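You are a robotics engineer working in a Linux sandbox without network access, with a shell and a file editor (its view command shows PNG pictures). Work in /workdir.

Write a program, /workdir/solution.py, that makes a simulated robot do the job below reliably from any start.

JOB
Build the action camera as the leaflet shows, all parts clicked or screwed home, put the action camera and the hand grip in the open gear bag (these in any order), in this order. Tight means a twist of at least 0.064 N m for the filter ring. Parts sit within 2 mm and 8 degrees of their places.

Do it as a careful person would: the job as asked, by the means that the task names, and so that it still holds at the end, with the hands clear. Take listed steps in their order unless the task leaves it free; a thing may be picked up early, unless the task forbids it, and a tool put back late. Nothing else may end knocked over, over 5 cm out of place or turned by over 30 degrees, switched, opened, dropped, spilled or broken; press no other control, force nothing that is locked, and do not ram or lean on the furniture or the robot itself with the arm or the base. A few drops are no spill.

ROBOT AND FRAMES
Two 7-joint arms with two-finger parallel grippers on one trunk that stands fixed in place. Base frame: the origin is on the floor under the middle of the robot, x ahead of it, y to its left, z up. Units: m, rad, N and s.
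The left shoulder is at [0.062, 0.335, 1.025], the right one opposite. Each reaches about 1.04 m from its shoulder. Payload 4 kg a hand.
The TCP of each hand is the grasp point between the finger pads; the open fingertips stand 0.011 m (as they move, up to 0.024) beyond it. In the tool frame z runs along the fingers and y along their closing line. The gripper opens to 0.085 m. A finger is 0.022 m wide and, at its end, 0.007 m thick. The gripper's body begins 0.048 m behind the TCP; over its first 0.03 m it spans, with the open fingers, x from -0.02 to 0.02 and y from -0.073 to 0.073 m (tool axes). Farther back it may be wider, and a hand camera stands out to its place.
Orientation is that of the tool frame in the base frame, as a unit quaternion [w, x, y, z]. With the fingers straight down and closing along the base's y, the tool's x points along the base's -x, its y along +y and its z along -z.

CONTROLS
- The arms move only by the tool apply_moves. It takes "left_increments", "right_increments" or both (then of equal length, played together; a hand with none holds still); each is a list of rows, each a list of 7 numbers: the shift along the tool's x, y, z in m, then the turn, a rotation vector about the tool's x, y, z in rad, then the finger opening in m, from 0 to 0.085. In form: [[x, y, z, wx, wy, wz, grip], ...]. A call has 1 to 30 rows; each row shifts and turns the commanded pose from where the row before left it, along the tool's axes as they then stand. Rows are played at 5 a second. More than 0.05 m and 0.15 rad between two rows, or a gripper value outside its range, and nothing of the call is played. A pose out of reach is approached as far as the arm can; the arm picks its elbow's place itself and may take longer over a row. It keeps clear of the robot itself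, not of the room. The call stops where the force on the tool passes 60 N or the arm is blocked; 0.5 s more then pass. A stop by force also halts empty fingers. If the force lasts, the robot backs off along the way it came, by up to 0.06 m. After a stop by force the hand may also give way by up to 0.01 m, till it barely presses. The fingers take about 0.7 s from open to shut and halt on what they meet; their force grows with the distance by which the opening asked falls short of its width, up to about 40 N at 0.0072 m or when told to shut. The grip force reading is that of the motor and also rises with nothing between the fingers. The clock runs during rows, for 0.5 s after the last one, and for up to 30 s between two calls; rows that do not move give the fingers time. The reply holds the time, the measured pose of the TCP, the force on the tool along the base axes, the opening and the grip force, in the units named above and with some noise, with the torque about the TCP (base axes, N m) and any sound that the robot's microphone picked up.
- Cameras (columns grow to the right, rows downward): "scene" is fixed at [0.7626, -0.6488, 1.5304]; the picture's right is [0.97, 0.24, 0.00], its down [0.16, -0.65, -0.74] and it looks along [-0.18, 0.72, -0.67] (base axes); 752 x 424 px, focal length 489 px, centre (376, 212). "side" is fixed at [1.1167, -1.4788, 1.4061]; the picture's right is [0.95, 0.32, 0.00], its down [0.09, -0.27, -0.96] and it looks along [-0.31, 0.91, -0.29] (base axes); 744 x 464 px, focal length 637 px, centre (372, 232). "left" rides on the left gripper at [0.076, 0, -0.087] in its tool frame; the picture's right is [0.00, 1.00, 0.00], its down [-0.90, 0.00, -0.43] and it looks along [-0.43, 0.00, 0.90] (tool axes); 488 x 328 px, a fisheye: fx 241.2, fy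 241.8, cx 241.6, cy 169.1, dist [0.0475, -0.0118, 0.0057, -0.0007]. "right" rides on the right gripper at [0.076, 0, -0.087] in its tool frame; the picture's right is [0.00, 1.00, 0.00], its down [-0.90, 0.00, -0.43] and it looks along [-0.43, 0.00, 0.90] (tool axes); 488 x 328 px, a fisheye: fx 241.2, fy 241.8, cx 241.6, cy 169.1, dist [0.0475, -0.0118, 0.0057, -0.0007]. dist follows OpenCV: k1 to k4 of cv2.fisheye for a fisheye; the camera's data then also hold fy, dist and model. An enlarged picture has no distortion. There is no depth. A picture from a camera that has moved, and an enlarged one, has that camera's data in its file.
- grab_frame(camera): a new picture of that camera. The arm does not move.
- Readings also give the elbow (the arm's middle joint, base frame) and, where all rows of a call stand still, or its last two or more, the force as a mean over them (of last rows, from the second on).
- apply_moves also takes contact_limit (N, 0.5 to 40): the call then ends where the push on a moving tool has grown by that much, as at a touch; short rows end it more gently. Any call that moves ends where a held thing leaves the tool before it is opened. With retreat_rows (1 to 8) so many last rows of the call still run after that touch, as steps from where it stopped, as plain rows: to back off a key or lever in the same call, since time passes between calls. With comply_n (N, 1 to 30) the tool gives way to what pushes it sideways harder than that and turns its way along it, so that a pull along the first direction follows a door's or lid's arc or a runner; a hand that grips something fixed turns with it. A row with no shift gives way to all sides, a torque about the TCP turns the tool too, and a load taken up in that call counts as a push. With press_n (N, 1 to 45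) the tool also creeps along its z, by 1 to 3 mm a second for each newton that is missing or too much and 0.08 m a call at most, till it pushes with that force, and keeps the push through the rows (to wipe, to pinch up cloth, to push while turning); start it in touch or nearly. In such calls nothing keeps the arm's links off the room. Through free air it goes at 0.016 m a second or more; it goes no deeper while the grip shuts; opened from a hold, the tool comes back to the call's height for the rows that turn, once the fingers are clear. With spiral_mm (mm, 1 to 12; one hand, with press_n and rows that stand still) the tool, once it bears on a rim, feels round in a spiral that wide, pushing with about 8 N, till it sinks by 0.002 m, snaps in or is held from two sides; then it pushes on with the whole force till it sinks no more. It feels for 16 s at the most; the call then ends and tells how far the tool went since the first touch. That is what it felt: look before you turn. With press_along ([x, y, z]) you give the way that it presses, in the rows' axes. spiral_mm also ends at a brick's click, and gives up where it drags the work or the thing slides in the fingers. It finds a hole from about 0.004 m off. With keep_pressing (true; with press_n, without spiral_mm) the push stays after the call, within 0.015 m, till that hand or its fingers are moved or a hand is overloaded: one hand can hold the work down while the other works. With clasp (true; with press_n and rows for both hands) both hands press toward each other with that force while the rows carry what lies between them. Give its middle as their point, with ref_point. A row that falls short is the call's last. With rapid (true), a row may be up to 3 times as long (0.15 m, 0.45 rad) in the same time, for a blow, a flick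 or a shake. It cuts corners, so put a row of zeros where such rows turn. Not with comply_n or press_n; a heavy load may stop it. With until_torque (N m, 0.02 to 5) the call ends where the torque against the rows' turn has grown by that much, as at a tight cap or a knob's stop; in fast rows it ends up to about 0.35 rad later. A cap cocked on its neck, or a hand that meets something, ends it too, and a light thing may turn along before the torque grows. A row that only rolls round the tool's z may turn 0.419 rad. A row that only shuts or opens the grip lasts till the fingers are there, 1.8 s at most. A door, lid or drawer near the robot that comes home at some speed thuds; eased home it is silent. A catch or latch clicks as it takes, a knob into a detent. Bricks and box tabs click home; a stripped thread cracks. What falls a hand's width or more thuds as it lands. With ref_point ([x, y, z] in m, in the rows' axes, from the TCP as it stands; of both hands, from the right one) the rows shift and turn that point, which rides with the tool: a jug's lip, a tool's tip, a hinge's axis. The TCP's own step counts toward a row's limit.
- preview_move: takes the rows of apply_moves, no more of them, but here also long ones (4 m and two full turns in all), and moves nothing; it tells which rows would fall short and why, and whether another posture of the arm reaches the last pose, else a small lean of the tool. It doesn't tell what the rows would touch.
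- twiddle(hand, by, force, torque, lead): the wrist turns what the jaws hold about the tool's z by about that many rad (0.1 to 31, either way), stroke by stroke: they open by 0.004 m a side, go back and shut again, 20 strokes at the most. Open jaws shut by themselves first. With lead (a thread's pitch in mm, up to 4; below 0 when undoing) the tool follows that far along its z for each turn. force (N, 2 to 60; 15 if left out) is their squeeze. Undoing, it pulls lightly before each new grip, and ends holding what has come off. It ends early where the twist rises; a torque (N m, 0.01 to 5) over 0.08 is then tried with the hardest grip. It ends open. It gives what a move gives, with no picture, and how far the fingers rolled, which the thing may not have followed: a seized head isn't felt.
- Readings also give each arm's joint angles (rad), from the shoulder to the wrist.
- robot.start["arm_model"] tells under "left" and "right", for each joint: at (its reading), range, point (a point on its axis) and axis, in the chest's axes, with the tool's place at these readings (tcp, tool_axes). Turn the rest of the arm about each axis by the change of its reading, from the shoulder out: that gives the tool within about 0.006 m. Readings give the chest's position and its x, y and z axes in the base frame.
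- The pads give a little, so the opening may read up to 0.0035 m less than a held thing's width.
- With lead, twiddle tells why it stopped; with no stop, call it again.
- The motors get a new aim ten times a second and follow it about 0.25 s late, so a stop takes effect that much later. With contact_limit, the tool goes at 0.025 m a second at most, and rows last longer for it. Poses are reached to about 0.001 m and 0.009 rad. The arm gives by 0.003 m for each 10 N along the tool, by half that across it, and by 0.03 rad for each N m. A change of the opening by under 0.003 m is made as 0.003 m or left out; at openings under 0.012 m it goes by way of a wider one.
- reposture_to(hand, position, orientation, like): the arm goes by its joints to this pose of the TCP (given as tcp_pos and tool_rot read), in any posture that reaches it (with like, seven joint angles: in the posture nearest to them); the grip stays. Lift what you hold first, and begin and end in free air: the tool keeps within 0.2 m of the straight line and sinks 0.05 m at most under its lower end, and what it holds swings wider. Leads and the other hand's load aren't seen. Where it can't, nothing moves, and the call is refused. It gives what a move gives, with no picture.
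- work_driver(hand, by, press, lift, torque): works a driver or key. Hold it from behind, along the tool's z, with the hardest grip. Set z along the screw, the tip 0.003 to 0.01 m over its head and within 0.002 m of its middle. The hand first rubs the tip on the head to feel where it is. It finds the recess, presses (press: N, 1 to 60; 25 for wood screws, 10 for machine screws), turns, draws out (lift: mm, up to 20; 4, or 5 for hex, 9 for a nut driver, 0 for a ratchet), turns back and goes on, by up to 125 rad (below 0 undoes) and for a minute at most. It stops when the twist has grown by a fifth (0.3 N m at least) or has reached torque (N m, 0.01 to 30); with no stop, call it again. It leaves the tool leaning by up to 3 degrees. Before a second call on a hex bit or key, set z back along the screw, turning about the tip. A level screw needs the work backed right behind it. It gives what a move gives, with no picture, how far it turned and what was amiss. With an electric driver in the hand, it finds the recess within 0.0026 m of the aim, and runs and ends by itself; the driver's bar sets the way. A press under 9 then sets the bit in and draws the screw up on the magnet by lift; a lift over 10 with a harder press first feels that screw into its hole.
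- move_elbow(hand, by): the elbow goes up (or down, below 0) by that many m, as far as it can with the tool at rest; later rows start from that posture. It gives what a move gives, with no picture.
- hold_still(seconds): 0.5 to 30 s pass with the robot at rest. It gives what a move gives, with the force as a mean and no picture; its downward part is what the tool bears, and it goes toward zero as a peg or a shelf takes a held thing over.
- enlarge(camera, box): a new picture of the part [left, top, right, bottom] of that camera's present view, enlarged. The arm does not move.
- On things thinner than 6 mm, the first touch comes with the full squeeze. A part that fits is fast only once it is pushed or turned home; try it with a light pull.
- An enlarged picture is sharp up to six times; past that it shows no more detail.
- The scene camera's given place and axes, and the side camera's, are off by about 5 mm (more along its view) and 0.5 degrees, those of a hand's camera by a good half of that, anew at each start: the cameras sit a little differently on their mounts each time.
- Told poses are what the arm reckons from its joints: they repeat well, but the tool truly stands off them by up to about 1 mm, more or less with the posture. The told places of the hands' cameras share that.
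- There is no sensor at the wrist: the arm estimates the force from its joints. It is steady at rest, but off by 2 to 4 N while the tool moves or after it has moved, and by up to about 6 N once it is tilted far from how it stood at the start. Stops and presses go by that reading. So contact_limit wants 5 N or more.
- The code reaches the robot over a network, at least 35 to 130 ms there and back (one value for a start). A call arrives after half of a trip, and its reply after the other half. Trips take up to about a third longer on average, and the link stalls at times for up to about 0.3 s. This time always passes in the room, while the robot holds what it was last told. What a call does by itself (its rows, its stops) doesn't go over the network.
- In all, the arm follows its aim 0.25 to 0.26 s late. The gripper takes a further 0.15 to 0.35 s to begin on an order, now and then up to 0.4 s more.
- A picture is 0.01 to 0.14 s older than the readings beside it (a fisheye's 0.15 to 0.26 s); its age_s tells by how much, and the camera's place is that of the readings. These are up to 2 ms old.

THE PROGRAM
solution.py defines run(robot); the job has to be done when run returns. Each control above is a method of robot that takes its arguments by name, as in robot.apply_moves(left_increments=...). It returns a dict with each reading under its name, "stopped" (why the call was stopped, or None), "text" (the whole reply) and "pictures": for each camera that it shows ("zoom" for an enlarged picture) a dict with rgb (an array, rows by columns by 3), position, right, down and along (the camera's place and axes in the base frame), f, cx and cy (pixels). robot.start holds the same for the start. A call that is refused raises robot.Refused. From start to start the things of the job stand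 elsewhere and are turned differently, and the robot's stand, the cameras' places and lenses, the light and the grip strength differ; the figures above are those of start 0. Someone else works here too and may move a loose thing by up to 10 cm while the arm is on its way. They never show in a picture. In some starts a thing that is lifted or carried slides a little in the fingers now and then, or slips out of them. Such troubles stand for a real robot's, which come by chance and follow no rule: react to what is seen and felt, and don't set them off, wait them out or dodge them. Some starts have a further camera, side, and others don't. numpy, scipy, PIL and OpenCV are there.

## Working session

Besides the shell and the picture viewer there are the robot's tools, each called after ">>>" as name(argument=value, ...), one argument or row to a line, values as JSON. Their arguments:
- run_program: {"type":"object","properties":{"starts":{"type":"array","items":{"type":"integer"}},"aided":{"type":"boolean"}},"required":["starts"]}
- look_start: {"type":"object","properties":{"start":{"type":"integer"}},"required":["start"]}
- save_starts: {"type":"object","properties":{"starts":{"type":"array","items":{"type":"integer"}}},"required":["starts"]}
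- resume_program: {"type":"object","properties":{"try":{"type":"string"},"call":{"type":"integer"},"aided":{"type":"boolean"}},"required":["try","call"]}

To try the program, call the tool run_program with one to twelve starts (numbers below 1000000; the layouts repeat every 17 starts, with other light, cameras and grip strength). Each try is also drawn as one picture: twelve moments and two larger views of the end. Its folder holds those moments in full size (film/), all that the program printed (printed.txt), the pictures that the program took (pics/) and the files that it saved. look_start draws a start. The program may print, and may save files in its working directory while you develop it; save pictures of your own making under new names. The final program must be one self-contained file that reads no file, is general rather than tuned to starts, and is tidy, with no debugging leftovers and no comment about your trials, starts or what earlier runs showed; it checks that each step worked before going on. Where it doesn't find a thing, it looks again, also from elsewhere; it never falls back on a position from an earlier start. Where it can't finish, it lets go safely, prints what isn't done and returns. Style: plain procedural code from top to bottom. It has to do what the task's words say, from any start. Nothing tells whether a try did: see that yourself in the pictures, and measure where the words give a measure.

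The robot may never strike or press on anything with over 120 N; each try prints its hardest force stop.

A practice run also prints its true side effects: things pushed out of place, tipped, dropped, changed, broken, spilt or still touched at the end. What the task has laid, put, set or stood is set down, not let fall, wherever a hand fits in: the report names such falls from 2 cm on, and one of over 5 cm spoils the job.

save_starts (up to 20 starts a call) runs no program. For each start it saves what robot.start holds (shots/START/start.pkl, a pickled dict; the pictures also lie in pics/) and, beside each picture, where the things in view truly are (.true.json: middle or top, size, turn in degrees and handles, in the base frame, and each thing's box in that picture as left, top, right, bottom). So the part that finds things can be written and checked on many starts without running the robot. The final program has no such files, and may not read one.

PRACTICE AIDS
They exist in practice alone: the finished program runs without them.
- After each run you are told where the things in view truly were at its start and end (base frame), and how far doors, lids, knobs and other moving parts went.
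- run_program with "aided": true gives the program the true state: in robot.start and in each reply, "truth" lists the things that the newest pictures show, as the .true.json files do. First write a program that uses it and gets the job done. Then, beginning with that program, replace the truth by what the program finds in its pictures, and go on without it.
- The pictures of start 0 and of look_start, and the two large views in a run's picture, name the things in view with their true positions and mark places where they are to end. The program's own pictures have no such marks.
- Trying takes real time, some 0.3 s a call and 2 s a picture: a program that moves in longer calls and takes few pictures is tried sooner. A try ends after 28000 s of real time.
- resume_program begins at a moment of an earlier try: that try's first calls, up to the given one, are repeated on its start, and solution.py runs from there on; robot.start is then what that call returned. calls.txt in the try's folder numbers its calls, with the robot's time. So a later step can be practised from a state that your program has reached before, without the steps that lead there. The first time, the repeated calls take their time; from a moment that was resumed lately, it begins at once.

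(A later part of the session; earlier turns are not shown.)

```bash
cd /workdir; ls; ls dev src; wc -l src/*; cat src/a_geom.py src/b_shapes.py src/c_parts.py
```

```text
__pycache__
dev
pics
runs
shots
solution.py
src
start0
dev:
ba.py
ba1.py
ba2.py
ba3.py
ba4.py
ba5.py
base0.py
base1.py
build.sh
closeups.pkl
col1.py
col2.py
collect.py
data.py
lay.py
layer.py
m1.py
m2.py
mont.py
mounts.pkl
own.pkl
padcal.py
padmounts.pkl
par.sh
pb.py
plan1.py
rect.py
s1.py
s2.py
s3.py
s3r.py
s4.py
see.py
shelf.py
shelf2.py
src_017
stats.py
t1.py
t2.py
t3.py
t4.py
t5.py
t6.py
t7.py
topview.py
v1.py
v2.py
v3.py
v4.py
vis.py
wind.py

src:
a_geom.py
b_shapes.py
c_parts.py
d_fit.py
e_search.py
f_find.py
g_move.py
h_look.py
i_plan.py
j_handle.py
k_build.py
l_job.py
   91 src/a_geom.py
  135 src/b_shapes.py
   85 src/c_parts.py
   80 src/d_fit.py
  124 src/e_search.py
  115 src/f_find.py
  212 src/g_move.py
  234 src/h_look.py
  108 src/i_plan.py
  128 src/j_handle.py
  230 src/k_build.py
   81 src/l_job.py
 1623 total
from functools import cache

import cv2
import numpy as np
from scipy.spatial import cKDTree
from scipy.spatial.transform import Rotation

MM = 0.001
UP = np.array([0.0, 0.0, 1.0])
HANDS = ("left", "right")
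SHOULDER = {"left": np.array([0.062, 0.335, 1.025]), "right": np.array([0.062, -0.335, 1.025])}
UPPER_ARM, FOREARM, WRIST = 0.4208, 0.3143, 0.3095
OPEN = 0.085

state = {}


def shift(*xyz):
    pose = np.eye(4)
    pose[:3, 3] = np.ravel(xyz)
    return pose


def turn(*rotvec):
    pose = np.eye(4)
    pose[:3, :3] = cv2.Rodrigues(np.ravel(rotvec).astype(float))[0]
    return pose


def inverse(pose):
    return np.linalg.inv(pose)


def carry(pose, points):
    return points @ pose[:3, :3].T + pose[:3, 3]


def rotvec_of(pose):
    return Rotation.from_matrix(pose[:3, :3]).as_rotvec()


def unit(v):
    return v / np.maximum(np.linalg.norm(v, axis=-1, keepdims=True), 1e-12)


def wrap(angle):
    return (angle + np.pi) % (2 * np.pi) - np.pi


def swing(a, b):
    """Rotation vector of the shortest turn from direction a to direction b."""
    axis = np.cross(a, b)
    return unit(axis) * np.arctan2(np.linalg.norm(axis), a @ b)


def fingers_down(yaw):
    return turn(0, 0, yaw) @ np.diag([-1.0, 1.0, -1.0, 1.0])


def lean_and_yaw(tool):
    lean = swing(-UP, tool[:3, 2])
    upright = turn(-lean) @ tool
    return lean, np.arctan2(-upright[0, 1], upright[1, 1])


def fingertip(opening):
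    """How far the fingertips stand beyond the TCP."""
    return np.sqrt(0.05715**2 - (opening / 2 - 0.0055) ** 2) - 0.0326


def posture(hand, tool):
    """Stretch, bearing, downward wrist bend and wrist roll of the arm with its elbow up."""
    span = tool[:3, 3] - WRIST * tool[:3, 2] - SHOULDER[hand]
    stretch, bearing = np.linalg.norm(span), np.arctan2(span[1], span[0])
    inner = np.arccos(np.clip((stretch**2 + FOREARM**2 - UPPER_ARM**2) / (2 * stretch * FOREARM), -1, 1))
    slope = np.arcsin(span[2] / stretch) - inner
    outward = np.array([np.cos(bearing), np.sin(bearing), 0])
    x, y, _ = (np.cos(slope) * outward + np.sin(slope) * UP) @ tool[:3, :3]
    return stretch, bearing, slope - np.arctan2(tool[2, 2], outward @ tool[:3, 2]), np.arctan2(y, x)


def between(hand, start, goal, step=0.04, twist=0.13):
    """Tool poses along a straight line; the wrist rolls the way that avoids its stop."""
    (lean0, yaw0), (lean1, yaw1) = lean_and_yaw(start), lean_and_yaw(goal)
    (_, bearing0, _, roll0), (_, bearing1, _, roll1) = posture(hand, start), posture(hand, goal)
    guess = roll1 - roll0 + bearing1 - bearing0
    yaw = guess + wrap(yaw1 - yaw0 - guess)
    way = goal[:3, 3] - start[:3, 3]
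    count = int(max(np.linalg.norm(way) / step, np.hypot(yaw, np.linalg.norm(lean1 - lean0)) / twist)) + 1
    return [shift(start[:3, 3] + t * way) @ turn(lean0 + t * (lean1 - lean0)) @ fingers_down(yaw0 + t * yaw)
            for t in np.linspace(0, 1, count + 1)[1:]]


# ---------------------------------------------------------------- shapes
# A shape holds convex solids (rows of planes), edge samples (point, tangent, the normals of the two
# faces that meet there, 1 if seen only as an outline) and paint samples (point, normal, colour).

# Ranges of log(red / green), log(blue / green) and brightness, where the board's mat is neutral.
COLOURS = {"dark": ((-0.15, 0.04), (0.0, 0.25), (0, 0.48)), "grey": ((-0.12, 0.0), (0.06, 0.2), (0.2, 1.1)),
           "white": ((-0.1, 0.02), (0.03, 0.2), (0.5, 9)), "blue": ((-0.8, 0.0), (0.24, 1.3), (0, 1.2)),
           "orange": ((0.3, 0.9), (-1.5, -0.1), (0.2, 9)), "teal": ((-2.5, -0.3), (-0.1, 0.3), (0.1, 9)),
           "red": ((0.45, 2.5), (-0.25, 0.25), (0.15, 9)), "yellow": ((0.15, 0.5), (-3, -0.8), (0.1, 9)),
           "pale": ((-0.05, 0.03), (-0.04, 0.05), (0.3, 9)), "wood": ((0.05, 0.22), (-0.5, -0.09), (0.3, 9))}


def oblong(length, width, cut=(0, 0), x=0.0, y=0.0):
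    a, b = length / 2, width / 2
    half = [(a, -b), (a, b)] if not cut[0] else [(a - cut[0], -b), (a, cut[1] - b), (a, b - cut[1]), (a - cut[0], b)]
    return np.vstack([half, -np.array(half)]) + (x, y)


def circle(diameter, x=0.0, y=0.0, count=24):
    angle = np.arange(count) * 2 * np.pi / count
    return np.c_[np.cos(angle), np.sin(angle)] * diameter / 2 / np.cos(np.pi / count) + (x, y)


def edge_samples(a, b, normal_a, normal_b, spacing, outline_only=False):
    count = max(1, int(np.linalg.norm(b - a) / spacing))
    points = a + np.outer((np.arange(count) + 0.5) / count, b - a)
    return np.hstack([points * MM, np.tile([*unit(b - a), *normal_a, *normal_b, outline_only], (count, 1))])


def paint_samples(corners, normal, colour, spacing):
    middle, sides = corners.mean(0), np.roll(corners, -1, 0) - corners
    count = int(np.linalg.norm(corners - middle, axis=1).max() / spacing)
    a, b = np.mgrid[-count:count + 1, -count:count + 1].reshape(2, -1, 1) * spacing
    points = middle + a * unit(sides[0]) + b * np.cross(normal, unit(sides[0]))
    inward = unit(np.cross(normal, sides))
    depth = (points @ inward.T - (corners * inward).sum(1)).min(1)
    points = points[depth >= min(depth.max() - 1e-6, spacing / 3)]
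    return np.hstack([points * MM, np.tile([*normal, list(COLOURS).index(colour)], (len(points), 1))])


def block(outline, levels, colour="dark", spacing=2.0):
    """A convex upright solid. A level is a height, or a height and how far the outline is set in there."""
    outward = unit(np.roll(outline, -1, 0) - outline)[:, ::-1] * (1, -1)
    mitre = outward + np.roll(outward, 1, 0)
    mitre /= (mitre * outward).sum(1, keepdims=True)
    levels = [level if isinstance(level, tuple) else (level, 0) for level in levels]
    loops = [np.c_[outline - inset * mitre, np.full(len(outline), z)] for z, inset in levels]
    bands = [unit(np.cross(np.roll(a, -1, 0) - a, b - a)) for a, b in zip(loops, loops[1:])]
    faces = [np.tile(-UP, (len(outline), 1)), *bands, np.tile(UP, (len(outline), 1))]
    edges = []
    paint = [paint_samples(loops[0][::-1], -UP, colour, 2 * spacing), paint_samples(loops[-1], UP, colour, 2 * spacing)]
    for i in range(len(outline)):
        j = (i + 1) % len(outline)
        for k, loop in enumerate(loops):
            edges.append(edge_samples(loop[i], loop[j], faces[k][i], faces[k + 1][i], spacing))
        for low, high, band in zip(loops, loops[1:], bands):
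            if high[0, 2] - low[0, 2] > 1.5 * spacing:
                edges.append(edge_samples(low[j], high[j], band[i], band[j], spacing, len(outline) > 8))
                paint.append(paint_samples(np.array([low[i], low[j], high[j], high[i]]), band[i], colour, 3 * spacing))
    planes = [np.c_[band, (band * loop).sum(1) * MM] for band, loop in zip(bands, loops)]
    planes = np.vstack([*planes, [*-UP, -levels[0][0] * MM], [*UP, levels[-1][0] * MM]])
    return {"solids": [planes], "edges": np.vstack(edges), "paint": np.vstack(paint)}


def mark(outline, z, colour=None, spacing=2.0):
    """An outline drawn on an upward face; of two corners, a line."""
    corners = np.c_[outline, np.full(len(outline), z)]
    ends = np.roll(corners, -1, 0) if len(corners) > 2 else corners[1:]
    edges = [edge_samples(a, b, UP, UP, spacing) for a, b in zip(corners, ends)]
    paint = paint_samples(corners, UP, colour, 2 * spacing) if colour else np.zeros((0, 7))
    return {"solids": [], "edges": np.vstack(edges), "paint": paint}


def moved(pose, shape):
    spin, edges, paint = pose[:3, :3].T, shape["edges"].copy(), shape["paint"].copy()
    edges[:, :3], paint[:, :3] = carry(pose, edges[:, :3]), carry(pose, paint[:, :3])
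    edges[:, 3:12] = (edges[:, 3:12].reshape(-1, 3) @ spin).reshape(-1, 9)
    paint[:, 3:6] = paint[:, 3:6] @ spin
    solids = [np.c_[s[:, :3] @ spin, s[:, 3] + s[:, :3] @ spin @ pose[:3, 3]] for s in shape["solids"]]
    return {"solids": solids, "edges": edges, "paint": paint}


def joined(*shapes, overlap=3.0):
    """One shape of several; later paint covers the earlier paint that lies within overlap of it."""
    paint = shapes[0]["paint"]
    for shape in shapes[1:]:
        apart = cKDTree(shape["paint"][:, :3]).query(paint[:, :3])[0]
        paint = np.vstack([paint[apart > overlap * MM], shape["paint"]])
    return {"solids": [solid for shape in shapes for solid in shape["solids"]],
            "edges": np.vstack([shape["edges"] for shape in shapes]), "paint": paint}


def crossing(points, ways, planes, margin=0.0):
    """At what shares of their ways the points enter and leave a solid that is grown by margin."""
    outside = points @ planes[:, :3].T - planes[:, 3] - margin
    rate = ways @ planes[:, :3].T
    share = -outside / np.where(rate == 0, 1e-12, rate)
    return np.where(rate < 0, share, 0).max(1).clip(0), np.where(rate >= 0, share, 1).min(1)


def hidden(points, eye, solids, margin=0.0):
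    """Which points have a solid between them and the eye."""
    result = np.zeros(len(points), bool)
    for planes in solids:
        result |= np.less(*crossing(points, eye - points, planes, margin))
    return result


def exposed(shape):
    """The shape without the samples that can't be seen from above."""
    eyes = np.c_[circle(0.3, count=8), np.full(8, 0.2)]
    covered = {key: np.all([hidden(shape[key][:, :3], eye, shape["solids"], -0.15 * MM) for eye in eyes], 0)
               for key in ("edges", "paint")}
    return dict(shape, **{key: shape[key][~covered[key]] for key in covered})


def visible_edges(shape, eye):
    edges = shape["edges"]
    ray = unit(eye - edges[:, :3])
    a, b = (ray * edges[:, 6:9]).sum(1), (ray * edges[:, 9:12]).sum(1)
    # Beside a face seen almost edge-on, only its outer border can be told.
    crease = np.minimum(a, b) > 0.06
    outline = (a * b < 0) & (np.maximum(a, b) > 0)
    edges = edges[outline | (crease & (edges[:, 12] == 0))]
    return edges[~hidden(edges[:, :3], eye, shape["solids"], -0.15 * MM)]


def points_of(shape):
    return np.vstack([shape["edges"][:, :3], shape["paint"][:, :3]])


def middle_of(shape):
    return (shape["edges"][:, :3].min(0) + shape["edges"][:, :3].max(0)) / 2


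# ---------------------------------------------------------------- the things of the job
# Each stands on its origin. Their sizes are given in mm.

def line(a, b, z, spacing=2.0):
    return mark(np.array([a, b]), z, None, spacing)


TABLE = 0.74
CASE = oblong(73.7, 47.7, (6.6, 4.4))
LENS_X, BATTERY_X, POST_X, SLOT_X = -15.5, 13.95, 20.0, 29.0

SHAPES = {
    "body": joined(
        dict(block(CASE, [0.7, 14]), solids=block(CASE, [0, 13])["solids"]),
        mark(oblong(8.64, 41.46, x=29.4), 13, "grey", 1.5), mark(oblong(3.04, 33.05, x=SLOT_X), 13, "dark", 1.5),
        line((-34.13, -13.8), (-34.13, 13.8), 14), *[line((x, -20.5), (x, 20.5), 13) for x in (3.2, 5.8, 22.17)],
        *[line((-34.13, 13.8 * side), (-16.8, 21.16 * side), 14) for side in (1, -1)],
        *[line((-16.8, 21.16 * side), (22, 21.16 * side), 14) for side in (1, -1)], overlap=2),
    "memory card": joined(block(oblong(2.15, 32), [0, 24], "blue", 1.0), *[
        moved(turn(0, 0, side) @ turn(0, np.pi / 2, 0), mark(oblong(9.4, 22.1, x=-16.3), 1.08, "pale", 1.0))
        for side in (0, np.pi)], overlap=1.9),
    "battery": joined(block(oblong(15, 40.6), [(0, 0.8), 0.8, 24], "orange", 1.5), mark(oblong(10.1, 24.1), 24.2, "white", 1.5), overlap=2),
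    "lens module": joined(block(oblong(36.1, 41.1), [(0, 0.9), 0.9, 24], "grey"), block(circle(18.8), [24, 34.85, (36, 0.96)]),
                          mark(circle(14), 36.2, "blue")),
    "front cover": joined(block(oblong(74.1, 48.2, (6.8, 4.5)), [0, (17, 0.28)], "teal"), mark(circle(20.9, LENS_X), 17),
                          block(circle(5.45, POST_X, count=12), [17, 21.1, (22.1, 1)])),
    "filter ring": joined(block(circle(28.6), [0, (10, 0.35)], "white", 1.2), mark(circle(21), 9.9, "blue", 1.2), overlap=2),
    "lens cap": block(circle(35.4), [0, 8.5, (10, 1.15)], "dark", 1.5),
    "shutter cap": block(circle(13.57), [0, 7.74, (9, 1.19)], "red", 1.0),
    "hand grip": joined(block(circle(33.3), [2, 19]), block(circle(33), [19, (60, 1.3)], "yellow"),
                        block(circle(33), [(60, 1.3), 80], "yellow"), block(circle(33.8), [80, 90, (93.8, 7)]),
                        block(circle(5.85, count=12), [93.8, 99], "white")),
    "holder": joined(block(oblong(13.7, 41.65), [0, 8.85], "wood"), mark(oblong(3.7, 33.7), 8.85)),
    "board": exposed(joined(dict(mark(oblong(560, 250), 0, "wood", 10), edges=np.zeros((0, 13))),
                            block(oblong(500, 190), [0, 9], "wood", 10), mark(oblong(490, 182), 9, "pale", 10), overlap=15)),
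    "leaflet": moved(turn(np.pi / 3, 0, 0), joined(
        dict(mark(oblong(422, 304, y=154), 0, "pale", 10), solids=block(oblong(422, 304, y=154), [-4, 0], "pale", 50)["solids"]),
        *[line((-203, y), (203, y), 0, 10) for y in (98, 187, 274)],
        mark(oblong(106, 68, (8, 6), 100, 48), 0, "teal", 4), mark(circle(48, 78, 48), 0, "dark", 4),
        mark(oblong(70, 24, x=-103, y=52), 0, "teal", 4), overlap=8)),
    "bag": dict(joined(block(oblong(161, 111), [0, (122, -3)], "pale", 6), *[
        moved(turn(np.pi / 2 * side, 0, 0), mark(oblong(150, 5, y=113 * side), -58, "orange", 3)) for side in (1, -1)]),
        solids=[block(wall, [0, top], spacing=50)["solids"][0] for wall, top in (
            (oblong(170, 8, y=57), 125), (oblong(170, 8, y=-57), 125), (oblong(8, 120, x=82), 125),
            (oblong(8, 120, x=-82), 125), (oblong(160, 110), 1))]),
}
CARD_IN_HOLDER = joined(SHAPES["holder"], SHAPES["memory card"])
FURNITURE = ("board", "leaflet", "bag")
LOOSE = ("hand grip", "front cover", "body", "battery", "lens module", "filter ring", "memory card", "lens cap", "shutter cap")
ROUND = ("filter ring", "lens cap", "shutter cap", "hand grip")
# The turns about its upright after which a thing looks and fits the same.
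SAME = {"memory card": 2, "battery": 2, "lens module": 2, "board": 2, "bag": 2}


def pads_shape(opening):
    """The two finger pads in the tool's frame."""
    arc = np.linspace(0, np.pi / 2, 5)
    corner = np.c_[6.07 + 4.9 * np.cos(arc), 4.9 * np.sin(arc) - 4.9]
    pad = block(np.vstack([(-10.97, -37.42), (10.97, -37.42), corner, corner[::-1] * (-1, 1)]), [0, 5.06, 6.61], "dark", 1.0)
    x, y, z = pad["edges"][:, :3].T / MM
    pad["edges"] = pad["edges"][(y > -37.4) | (z > 5) | (abs(x) > 10.9)]
    pad = moved(shift(0, opening / 2 + 6.61 * MM, fingertip(opening)) @ turn(np.pi / 2, 0, 0), pad)
    return joined(pad, moved(turn(0, 0, np.pi), pad), overlap=0)


@cache
def fingers_shape(opening):
    """The pads, and what carries them."""
    half, tip = opening / 2 / MM, fingertip(opening) / MM
    links = np.float32([(half + 1, tip - 42), (half + 12, tip - 38), (half + 31, tip - 46),
                        (62 + half / 6, tip - 88 - min(half / 2, 12)), (62 + half / 6, -95), (8, -95)])
    finger = moved(turn(np.full(3, 2 * np.pi / 3**1.5)), joined(
        block(oblong(7.4, 33.5, x=half + 10.3, y=tip - 23.25), [-7.5, 7.5]),
        block(cv2.convexHull(links)[:, 0].astype(float), [-18, 18], spacing=3), overlap=0))
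    return joined(pads_shape(opening), finger, moved(turn(0, 0, np.pi), finger), overlap=0)


PALM = joined(
    block(oblong(40, 74), [-104, -48], spacing=4), block(circle(76, count=12), [-330, -104], spacing=6),
    block(oblong(23, 33, x=-41.5), [-121, -85], spacing=3), block(oblong(44, 88, x=55), [-165, -141], spacing=5),
    block(oblong(40, 12, x=55), [-125, -104], spacing=4),
    moved(shift(0.0816, 0, -0.1) @ turn(0, -0.445, 0), block(oblong(24, 32), [-12, 12], spacing=3)), overlap=0)
MOUNT = shift(0.076, 0, -0.087) @ turn(0, -0.445, 0) @ turn(0, 0, np.pi / 2)
```

```bash
cd /workdir; cat src/d_fit.py src/e_search.py src/f_find.py
```

```text
# ---------------------------------------------------------------- fitting shapes to pictures

def camera_of(picture):
    return picture["tool"] @ state["mount"][picture["hand"]]


def pixels(picture, points):
    """Pixel places of points given in the camera's frame."""
    return points[..., :2] / np.maximum(points[..., 2:], 1e-3) * picture["f"] + picture["centre"]


def inside(picture, places, margin=0):
    size = picture["image"].shape[1::-1]
    return ((places > margin) & (places < np.subtract(size, 1 + margin))).all(-1)


def edge_offsets(picture, places, normals, blur):
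    """Offset along each normal to the sharp edges near it, and the trust in that offset."""
    steps = np.arange(-int(2.5 * blur) - 7, int(2.5 * blur) + 8)
    lines = places[:, None] + steps[:, None] * normals[:, None]
    tangents = normals[:, None, ::-1] * (1, -1)
    profile = sum(cv2.remap(picture["image"], (lines + k * tangents).astype(np.float32), None, cv2.INTER_LINEAR,
                            borderMode=cv2.BORDER_REPLICATE) for k in (-3, -1.5, 0, 1.5, 3)) / 5
    slope = profile[:, 2:] - profile[:, :-2]
    steep = np.linalg.norm(slope, axis=2)
    here, before, after = steep[:, 4:-4], steep[:, 3:-5], steep[:, 5:-3]
    # A shadow's border is as steep a few pixels to both sides; a thing's edge isn't.
    sharp = (here - np.minimum(steep[:, :-8], steep[:, 8:]) * 1.3) / (profile[:, 5:-5].mean(2) + 25)
    strength = np.where((here >= before) & (here > after), np.clip((sharp - 0.02) / 0.1, 0, 1), 0)
    place = steps[5:-5] + 0.5 * (before - after) / np.minimum(before + after - 2 * here, -1e-6)
    weight = strength * np.exp(-0.5 * (np.where(strength > 0, place, 0) / blur) ** 2)
    total = weight.sum(1)
    return (weight * place).sum(1) / (total + 1e-9), np.minimum(total, 1)


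def edge_terms(shape, pose, picture, blur, others=()):
    """Normal equations for a small move of the shape in its own frame, and the trust in each edge."""
    camera = camera_of(picture)
    view = inverse(camera) @ pose
    edges = visible_edges(shape, inverse(view)[:3, 3])
    world = carry(pose, edges[:, :3])
    edges = edges[~hidden(world, camera[:3, 3], [*others, *picture["blinds"]], 0.5 * MM)]
    edges = edges[inside(picture, pixels(picture, carry(view, edges[:, :3])), 4)]
    if not len(edges):
        return np.zeros((6, 6)), np.zeros(6), np.zeros(0)
    points = carry(view, edges[:, :3])
    places = pixels(picture, points)
    along = pixels(picture, carry(view, edges[:, :3] + MM * edges[:, 3:6])) - places
    normals = unit(along)[:, ::-1] * (1, -1)
    offsets, trust = edge_offsets(picture, places, normals, blur)
    scale = picture["f"] / points[:, 2:]
    push = np.c_[normals, -(normals * points[:, :2]).sum(1) / points[:, 2]] * scale @ view[:3, :3]
    slopes = np.c_[push, np.cross(edges[:, :3], push)]
    # Edges seen end-on crowd their samples together and count for less.
    weight = trust * np.linalg.norm(along, axis=1) / (scale[:, 0] * MM) / (4 * blur**2)
    return slopes.T * weight @ slopes, slopes.T * weight @ offsets, trust


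def motion(step):
    return shift(step[:3]) @ turn(step[3:])


def adjoint(pose):
    """Takes a small move given in a frame at pose to the same move in the outer frame."""
    spin = pose[:3, :3]
    return np.block([[spin, np.cross(pose[:3, 3], spin.T).T], [np.zeros((3, 3)), spin]])


def refine(shape, pose, picture, doubt, others=()):
    """The pose fitted to the picture's edges, and the share of its edges that show there.
    doubt tells how far it may be from the given pose, along and about the base axes."""
    expected = pose
    for blur in (2, 1.5, 1.5, 1, 1, 1):
        normal, pull, trust = edge_terms(shape, pose, picture, blur, others)
        axes = np.kron(np.eye(2), pose[:3, :3]) / doubt[:, None]
        off = np.r_[pose[:3, 3] - expected[:3, 3], rotvec_of(pose @ inverse(expected))] / doubt
        pose = pose @ motion(np.linalg.solve(normal + axes.T @ axes, pull - axes.T @ off))
    return pose, trust.sum() / max(len(trust), 25)


# ---------------------------------------------------------------- searching pictures for shapes

BINS = 12


def sharp_edges(image):
    """Mask of the sharp edges in a picture, and the direction across each."""
    dx, dy = cv2.Sobel(image, -1, 1, 0, scale=0.25), cv2.Sobel(image, -1, 0, 1, scale=0.25)
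    xx, xy, yy = (cv2.GaussianBlur((a * b).sum(2), (0, 0), 0.8) for a, b in ((dx, dx), (dx, dy), (dy, dy)))
    angle = 0.5 * np.arctan2(2 * xy, xx - yy)
    steep = np.linalg.norm(dx * np.cos(angle)[..., None] + dy * np.sin(angle)[..., None], axis=2)
    rows, columns = np.indices(steep.shape, np.float32)
    beside = {k: cv2.remap(steep, columns + k * np.cos(angle), rows + k * np.sin(angle), cv2.INTER_LINEAR)
              for k in (-4, -1, 1, 4)}
    rise = steep - 1.3 * np.minimum(beside[-4], beside[4])
    mask = (steep >= np.maximum(beside[-1], beside[1])) & (rise > 0.05 * (image.mean(2) + 25))
    mask &= steep > 2.5 * np.percentile(steep, 30)
    _, labels, stats, _ = cv2.connectedComponentsWithStats(mask.astype(np.uint8))
    return mask & (stats[labels, cv2.CC_STAT_AREA] >= 8), angle


def edge_distances(picture):
    """For each edge direction, how many pixels away the nearest such edge is."""
    if "distances" not in picture:
        mask, angle = sharp_edges(picture["image"])
        picture["distances"] = np.array([
            cv2.distanceTransform((~mask | (np.cos(2 * (angle - np.pi * k / BINS)) < 0.8)).astype(np.uint8), cv2.DIST_L2, 3)
            for k in range(BINS)])
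    return picture["distances"]


def colour_maps(picture):
    """For each colour, how well each pixel agrees with it."""
    if "colours" not in picture:
        image = picture["image"] + 8
        value = picture["image"].max(2)
        features = (np.log(image[..., 0] / image[..., 1]), np.log(image[..., 2] / image[..., 1]), value / np.percentile(value, 85))
        picture["colours"] = np.array([
            np.clip(1 - sum(np.maximum(np.maximum(low - feature, feature - high), 0) / softness
                            for feature, (low, high), softness in zip(features, ranges, (0.06, 0.06, 0.15))), 0, 1)
            for ranges in COLOURS.values()], np.float32)
    return picture["colours"]


def thinned(samples, count):
    return samples[np.random.default_rng(0).permutation(len(samples))[:count]].astype(np.float32)


def look_up(picture, maps, layer, views, points):
    """Values of the maps where the points fall in each view, and whether they fall inside."""
    height, width = maps.shape[1:]
    x, y, z = (views[:, k, :3] @ points.T + views[:, k, 3:] for k in range(3))
    z = np.maximum(z, np.float32(0.01))
    scale = np.float32(picture["f"]) / z
    column, row = ((v * scale + np.float32(c + 0.5)).astype(np.int32) for v, c in zip((x, y), picture["centre"]))
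    within = (column >= 0) & (column < width) & (row >= 0) & (row < height)
    index = (layer(x / z, y / z) * height + row) * width + column
    return maps.take(index, mode="clip"), within & picture["free"].take(row * width + column, mode="clip"), scale


def edge_match(edges, views, eyes, picture, tolerance):
    a, b = (eyes @ edges[:, k:k + 3].T > (edges[:, :3] * edges[:, k:k + 3]).sum(1) for k in (6, 9))
    dx, dy, dz = (views[:, k, :3] @ edges[:, 3:6].T for k in range(3))

    def direction(x, y):
        return np.rint(np.arctan2(x * dz - dx, dy - y * dz) * np.float32(BINS / np.pi)).astype(np.int32) % BINS

    distance, within, scale = look_up(picture, edge_distances(picture), direction, views, edges[:, :3])
    closeness = 1 / (1 + np.minimum(distance / (scale * np.float32(tolerance) + 0.7), 10) ** 2)
    seen = within & ((a != b) | (a & (edges[:, 12] == 0)))
    return ((closeness - np.float32(0.35)) * seen).sum(1) / (edges[:, 12] == 0).sum()


def paint_match(paint, views, eyes, picture):
    agreement, within, _ = look_up(picture, colour_maps(picture), lambda x, y: paint[:, 6].astype(np.int32), views, paint[:, :3])
    seen = within & (eyes @ paint[:, 3:6].T > (paint[:, :3] * paint[:, 3:6]).sum(1))
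    return ((agreement - np.float32(0.4)) * seen).mean(1)


def match(shape, poses, pictures, tolerance, count):
    """How well the edges and colours of the shape at each pose agree with the pictures."""
    edges, paint = thinned(shape["edges"], count), thinned(shape["paint"], count // 2)
    score = np.zeros(len(poses))
    for picture in pictures:
        for chunk in np.array_split(np.arange(len(poses)), len(poses) * count // 100000 + 1):
            views = (inverse(camera_of(picture)) @ poses[chunk]).astype(np.float32)
            eyes = -(views[:, None, :3, 3] @ views[:, :3, :3])[:, 0]
            score[chunk] += edge_match(edges, views, eyes, picture, tolerance) + 0.5 * paint_match(paint, views, eyes, picture)
    return score


def nudged(poses, steps, middle):
    """The poses shifted, and turned about the shape's middle, along the outer frame's axes."""
    spin = Rotation.from_rotvec(steps[:, 3:]).as_matrix()
    result = poses.copy()
    result[:, :3, :3] = spin @ poses[:, :3, :3]
    result[:, :3, 3] += steps[:, :3] + (poses[:, :3, :3] - result[:, :3, :3]) @ middle
    return result


def search(shape, starts, pictures, tolerance, limits, keep=12, finest=0.3 * MM):
    """Breeds the starts, each within the limits, toward the pose that matches best; returns it and its score."""
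    points, middle = shape["edges"][:, :3], middle_of(shape)
    radius = np.linalg.norm(points - middle, axis=1).mean()
    probes = np.c_[thinned(points, 8), np.ones(8)].T
    random = np.random.default_rng(0)
    parent, steps = np.arange(len(starts)), np.zeros((len(starts), 6))
    while True:
        poses = nudged(starts[parent], steps, middle)
        score = match(shape, poses, pictures, tolerance, int(np.clip(30 * radius / tolerance, 150, 400)))
        if tolerance < finest:
            return poses[score.argmax()], score.max()
        places, best = poses[:, :3] @ probes, []
        while len(best) < keep and score.max() > -np.inf:
            best.append(score.argmax())
            score[np.linalg.norm(places - places[best[-1]], axis=1).mean(1) < 1.5 * tolerance] = -np.inf
        brood = np.repeat(best, (240 / np.sqrt(1 + np.arange(len(best)))).astype(int))
        jitter = random.normal(size=(len(brood), 6)) * random.uniform(0.3, 1.3, (len(brood), 1))
        jitter *= tolerance * np.array([1, 1, 1.5, 1.5 / radius, 1.5 / radius, 1 / radius])
        parent = parent[np.r_[best, brood]]
        steps = np.vstack([steps[best], np.clip(steps[brood] + jitter, -limits, limits)])
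        tolerance *= 0.78


# ---------------------------------------------------------------- the map of the table

CELL = 2 * MM
CORNER = np.array([0.1, -0.6])
GRID = CORNER + CELL * np.dstack(np.mgrid[:550, :620])
FLAT = np.array([1.0, 1.0, 0.0, 0.0, 0.0, 1.0])


def cells_of(points):
    cells = np.rint((points[..., :2] - CORNER) / CELL).astype(int).clip(0, np.subtract(GRID.shape[:2], 1))
    return cells[..., 0], cells[..., 1]


def placed(name):
    return moved(state["at"][name], state["shapes"][name])


def relief(*left_out):
    """Height of the table and of all that stands on it, cell by cell."""
    heights = np.full(GRID.shape[:2], TABLE, np.float32)
    for name in set(state["at"]) - set(left_out):
        shape = placed(name)
        window = tuple(slice(max(cells.min() - 4, 0), cells.max() + 5) for cells in cells_of(shape["edges"]))
        sky = np.insert(GRID[window].reshape(-1, 2), 2, TABLE + 1, axis=1)
        for planes in shape["solids"]:
            enter, leave = crossing(sky, -UP, planes)
            heights[window] = np.maximum(heights[window], np.where(enter < leave, TABLE + 1 - enter, 0).reshape(GRID[window].shape[:2]))
    return heights


def ground():
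    """The relief of the furniture alone."""
    return relief(*LOOSE, "holder")


def table_top():
    """The cells that are surely table: those between the feet of the furniture."""
    feet = np.vstack([placed(name)["edges"][:, :3] for name in FURNITURE if name in state["at"]])
    feet = np.transpose(cells_of(feet[feet[:, 2] < TABLE + 0.01]))[:, ::-1].astype(np.int32)
    return cv2.fillConvexPoly(np.zeros(GRID.shape[:2], np.uint8), cv2.convexHull(feet), 1) > 0


def room(blocked):
    return cv2.distanceTransform(np.uint8(~blocked), cv2.DIST_L2, 5) * CELL


def masked(picture, solids, margin):
    """The picture with the pixels left out that show these solids."""
    camera = camera_of(picture)
    height, width = picture["free"].shape
    places = np.dstack(np.meshgrid(np.arange(1.5, width, 4), np.arange(1.5, height, 4)))
    far = carry(camera, np.insert((places.reshape(-1, 2) - picture["centre"]) / picture["f"], 2, 1, axis=1))
    covered = hidden(far, camera[:3, 3], solids, margin).reshape(places.shape[:2]).astype(np.uint8)
    return dict(picture, free=picture["free"] & (cv2.resize(covered, (width, height), interpolation=cv2.INTER_NEAREST) == 0))


def rests(name):
    """The ways a thing can lie on a level top with its middle over the origin, the upright one first."""
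    quarter = np.pi / 2
    tumbles = {"memory card": [(0, quarter, 0)], "battery": [(0, quarter, 0), (quarter, 0, 0), (0, np.pi, 0)],
               "lens module": [(0, quarter, 0), (quarter, 0, 0)], "shutter cap": [(0, quarter, 0)], "hand grip": [(0, quarter, 0)]}
    shape, poses = state["shapes"][name], [np.eye(4)]
    for tumble in tumbles.get(name, []):
        tumbled = moved(turn(tumble), shape)
        poses.append(shift(*-middle_of(tumbled)[:2], -tumbled["edges"][:, 2].min()) @ turn(tumble))
    return poses


def spread(name, rest, places, heights, yaw_step):
    """Poses of a thing that rests at each of the places, turned every way."""
    upright = rest[2, 2] > 0.9
    span = yaw_step if upright and name in ROUND else 2 * np.pi / (SAME.get(name, 1) if upright else 1)
    poses = np.tile([turn(0, 0, yaw) @ rest for yaw in np.arange(0, span - 1e-6, yaw_step)], (len(places), 1, 1, 1))
    poses[:, :, :3, 3] += np.c_[places, heights[cells_of(places)]][:, None]
    return poses.reshape(-1, 4, 4)


def square(half, step):
    count = int(round(half / step))
    return np.mgrid[-count:count + 1, -count:count + 1].reshape(2, -1).T * step


def blobs(colour, size, pictures, heights, count):
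    """The places where a patch of this colour and size stands out most from what is around."""
    points = np.dstack([GRID, heights + 0.6 * size])[::2, ::2].astype(np.float32)
    evidence = np.zeros(points.shape[:2], np.float32)
    for picture in pictures:
        view = inverse(camera_of(picture))[None].astype(np.float32)
        agreement, within, _ = look_up(picture, colour_maps(picture), lambda x, y: colour, view, points.reshape(-1, 3))
        evidence += (agreement * within).reshape(evidence.shape)
    smooth = cv2.GaussianBlur(evidence, (0, 0), size / CELL / 6)
    xx, xy, yy = (cv2.Sobel(smooth, -1, 2 - k, k) for k in range(3))
    contrast = -(xx + yy) - 0.7 * np.hypot(xx - yy, 2 * xy)
    peaks = (contrast >= cv2.dilate(contrast, np.ones((5, 5)))) & (heights[::2, ::2] < TABLE + 0.06)
    return points[peaks][np.argsort(-contrast[peaks])[:count], :2]


def find_furniture(name, pictures):
    """Pose of the board, the leaflet or the bag."""
    places = np.array([0.6, 0.0]) + square(0.42, 0.03)
    starts = spread(name, np.eye(4), places, np.full(GRID.shape[:2], TABLE), 0.2)
    return search(SHAPES[name], starts, pictures, 0.015, FLAT * 0.3, finest=1.2 * MM)


def find_part(name, pictures, heights):
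    """Pose of a part that may lie anywhere, good to a few mm."""
    shape = state["shapes"][name] if name == "body" else SHAPES[name]
    size = np.sort(np.ptp(shape["edges"][:, :3], axis=0))[1]
    shares = np.bincount(shape["paint"][:, 6].astype(int)) / len(shape["paint"])
    peaks = np.vstack([blobs(colour, size, pictures, heights, 7) for colour in np.flatnonzero(shares > 0.12)])
    places = (peaks[:, None] + square(0.012, 0.006)).reshape(-1, 2)
    starts = np.vstack([spread(name, rest, places, heights, 0.35) for rest in rests(name)])
    return search(state["shapes"][name], starts, pictures, 0.004, FLAT * 0.3, finest=0.8 * MM)
```

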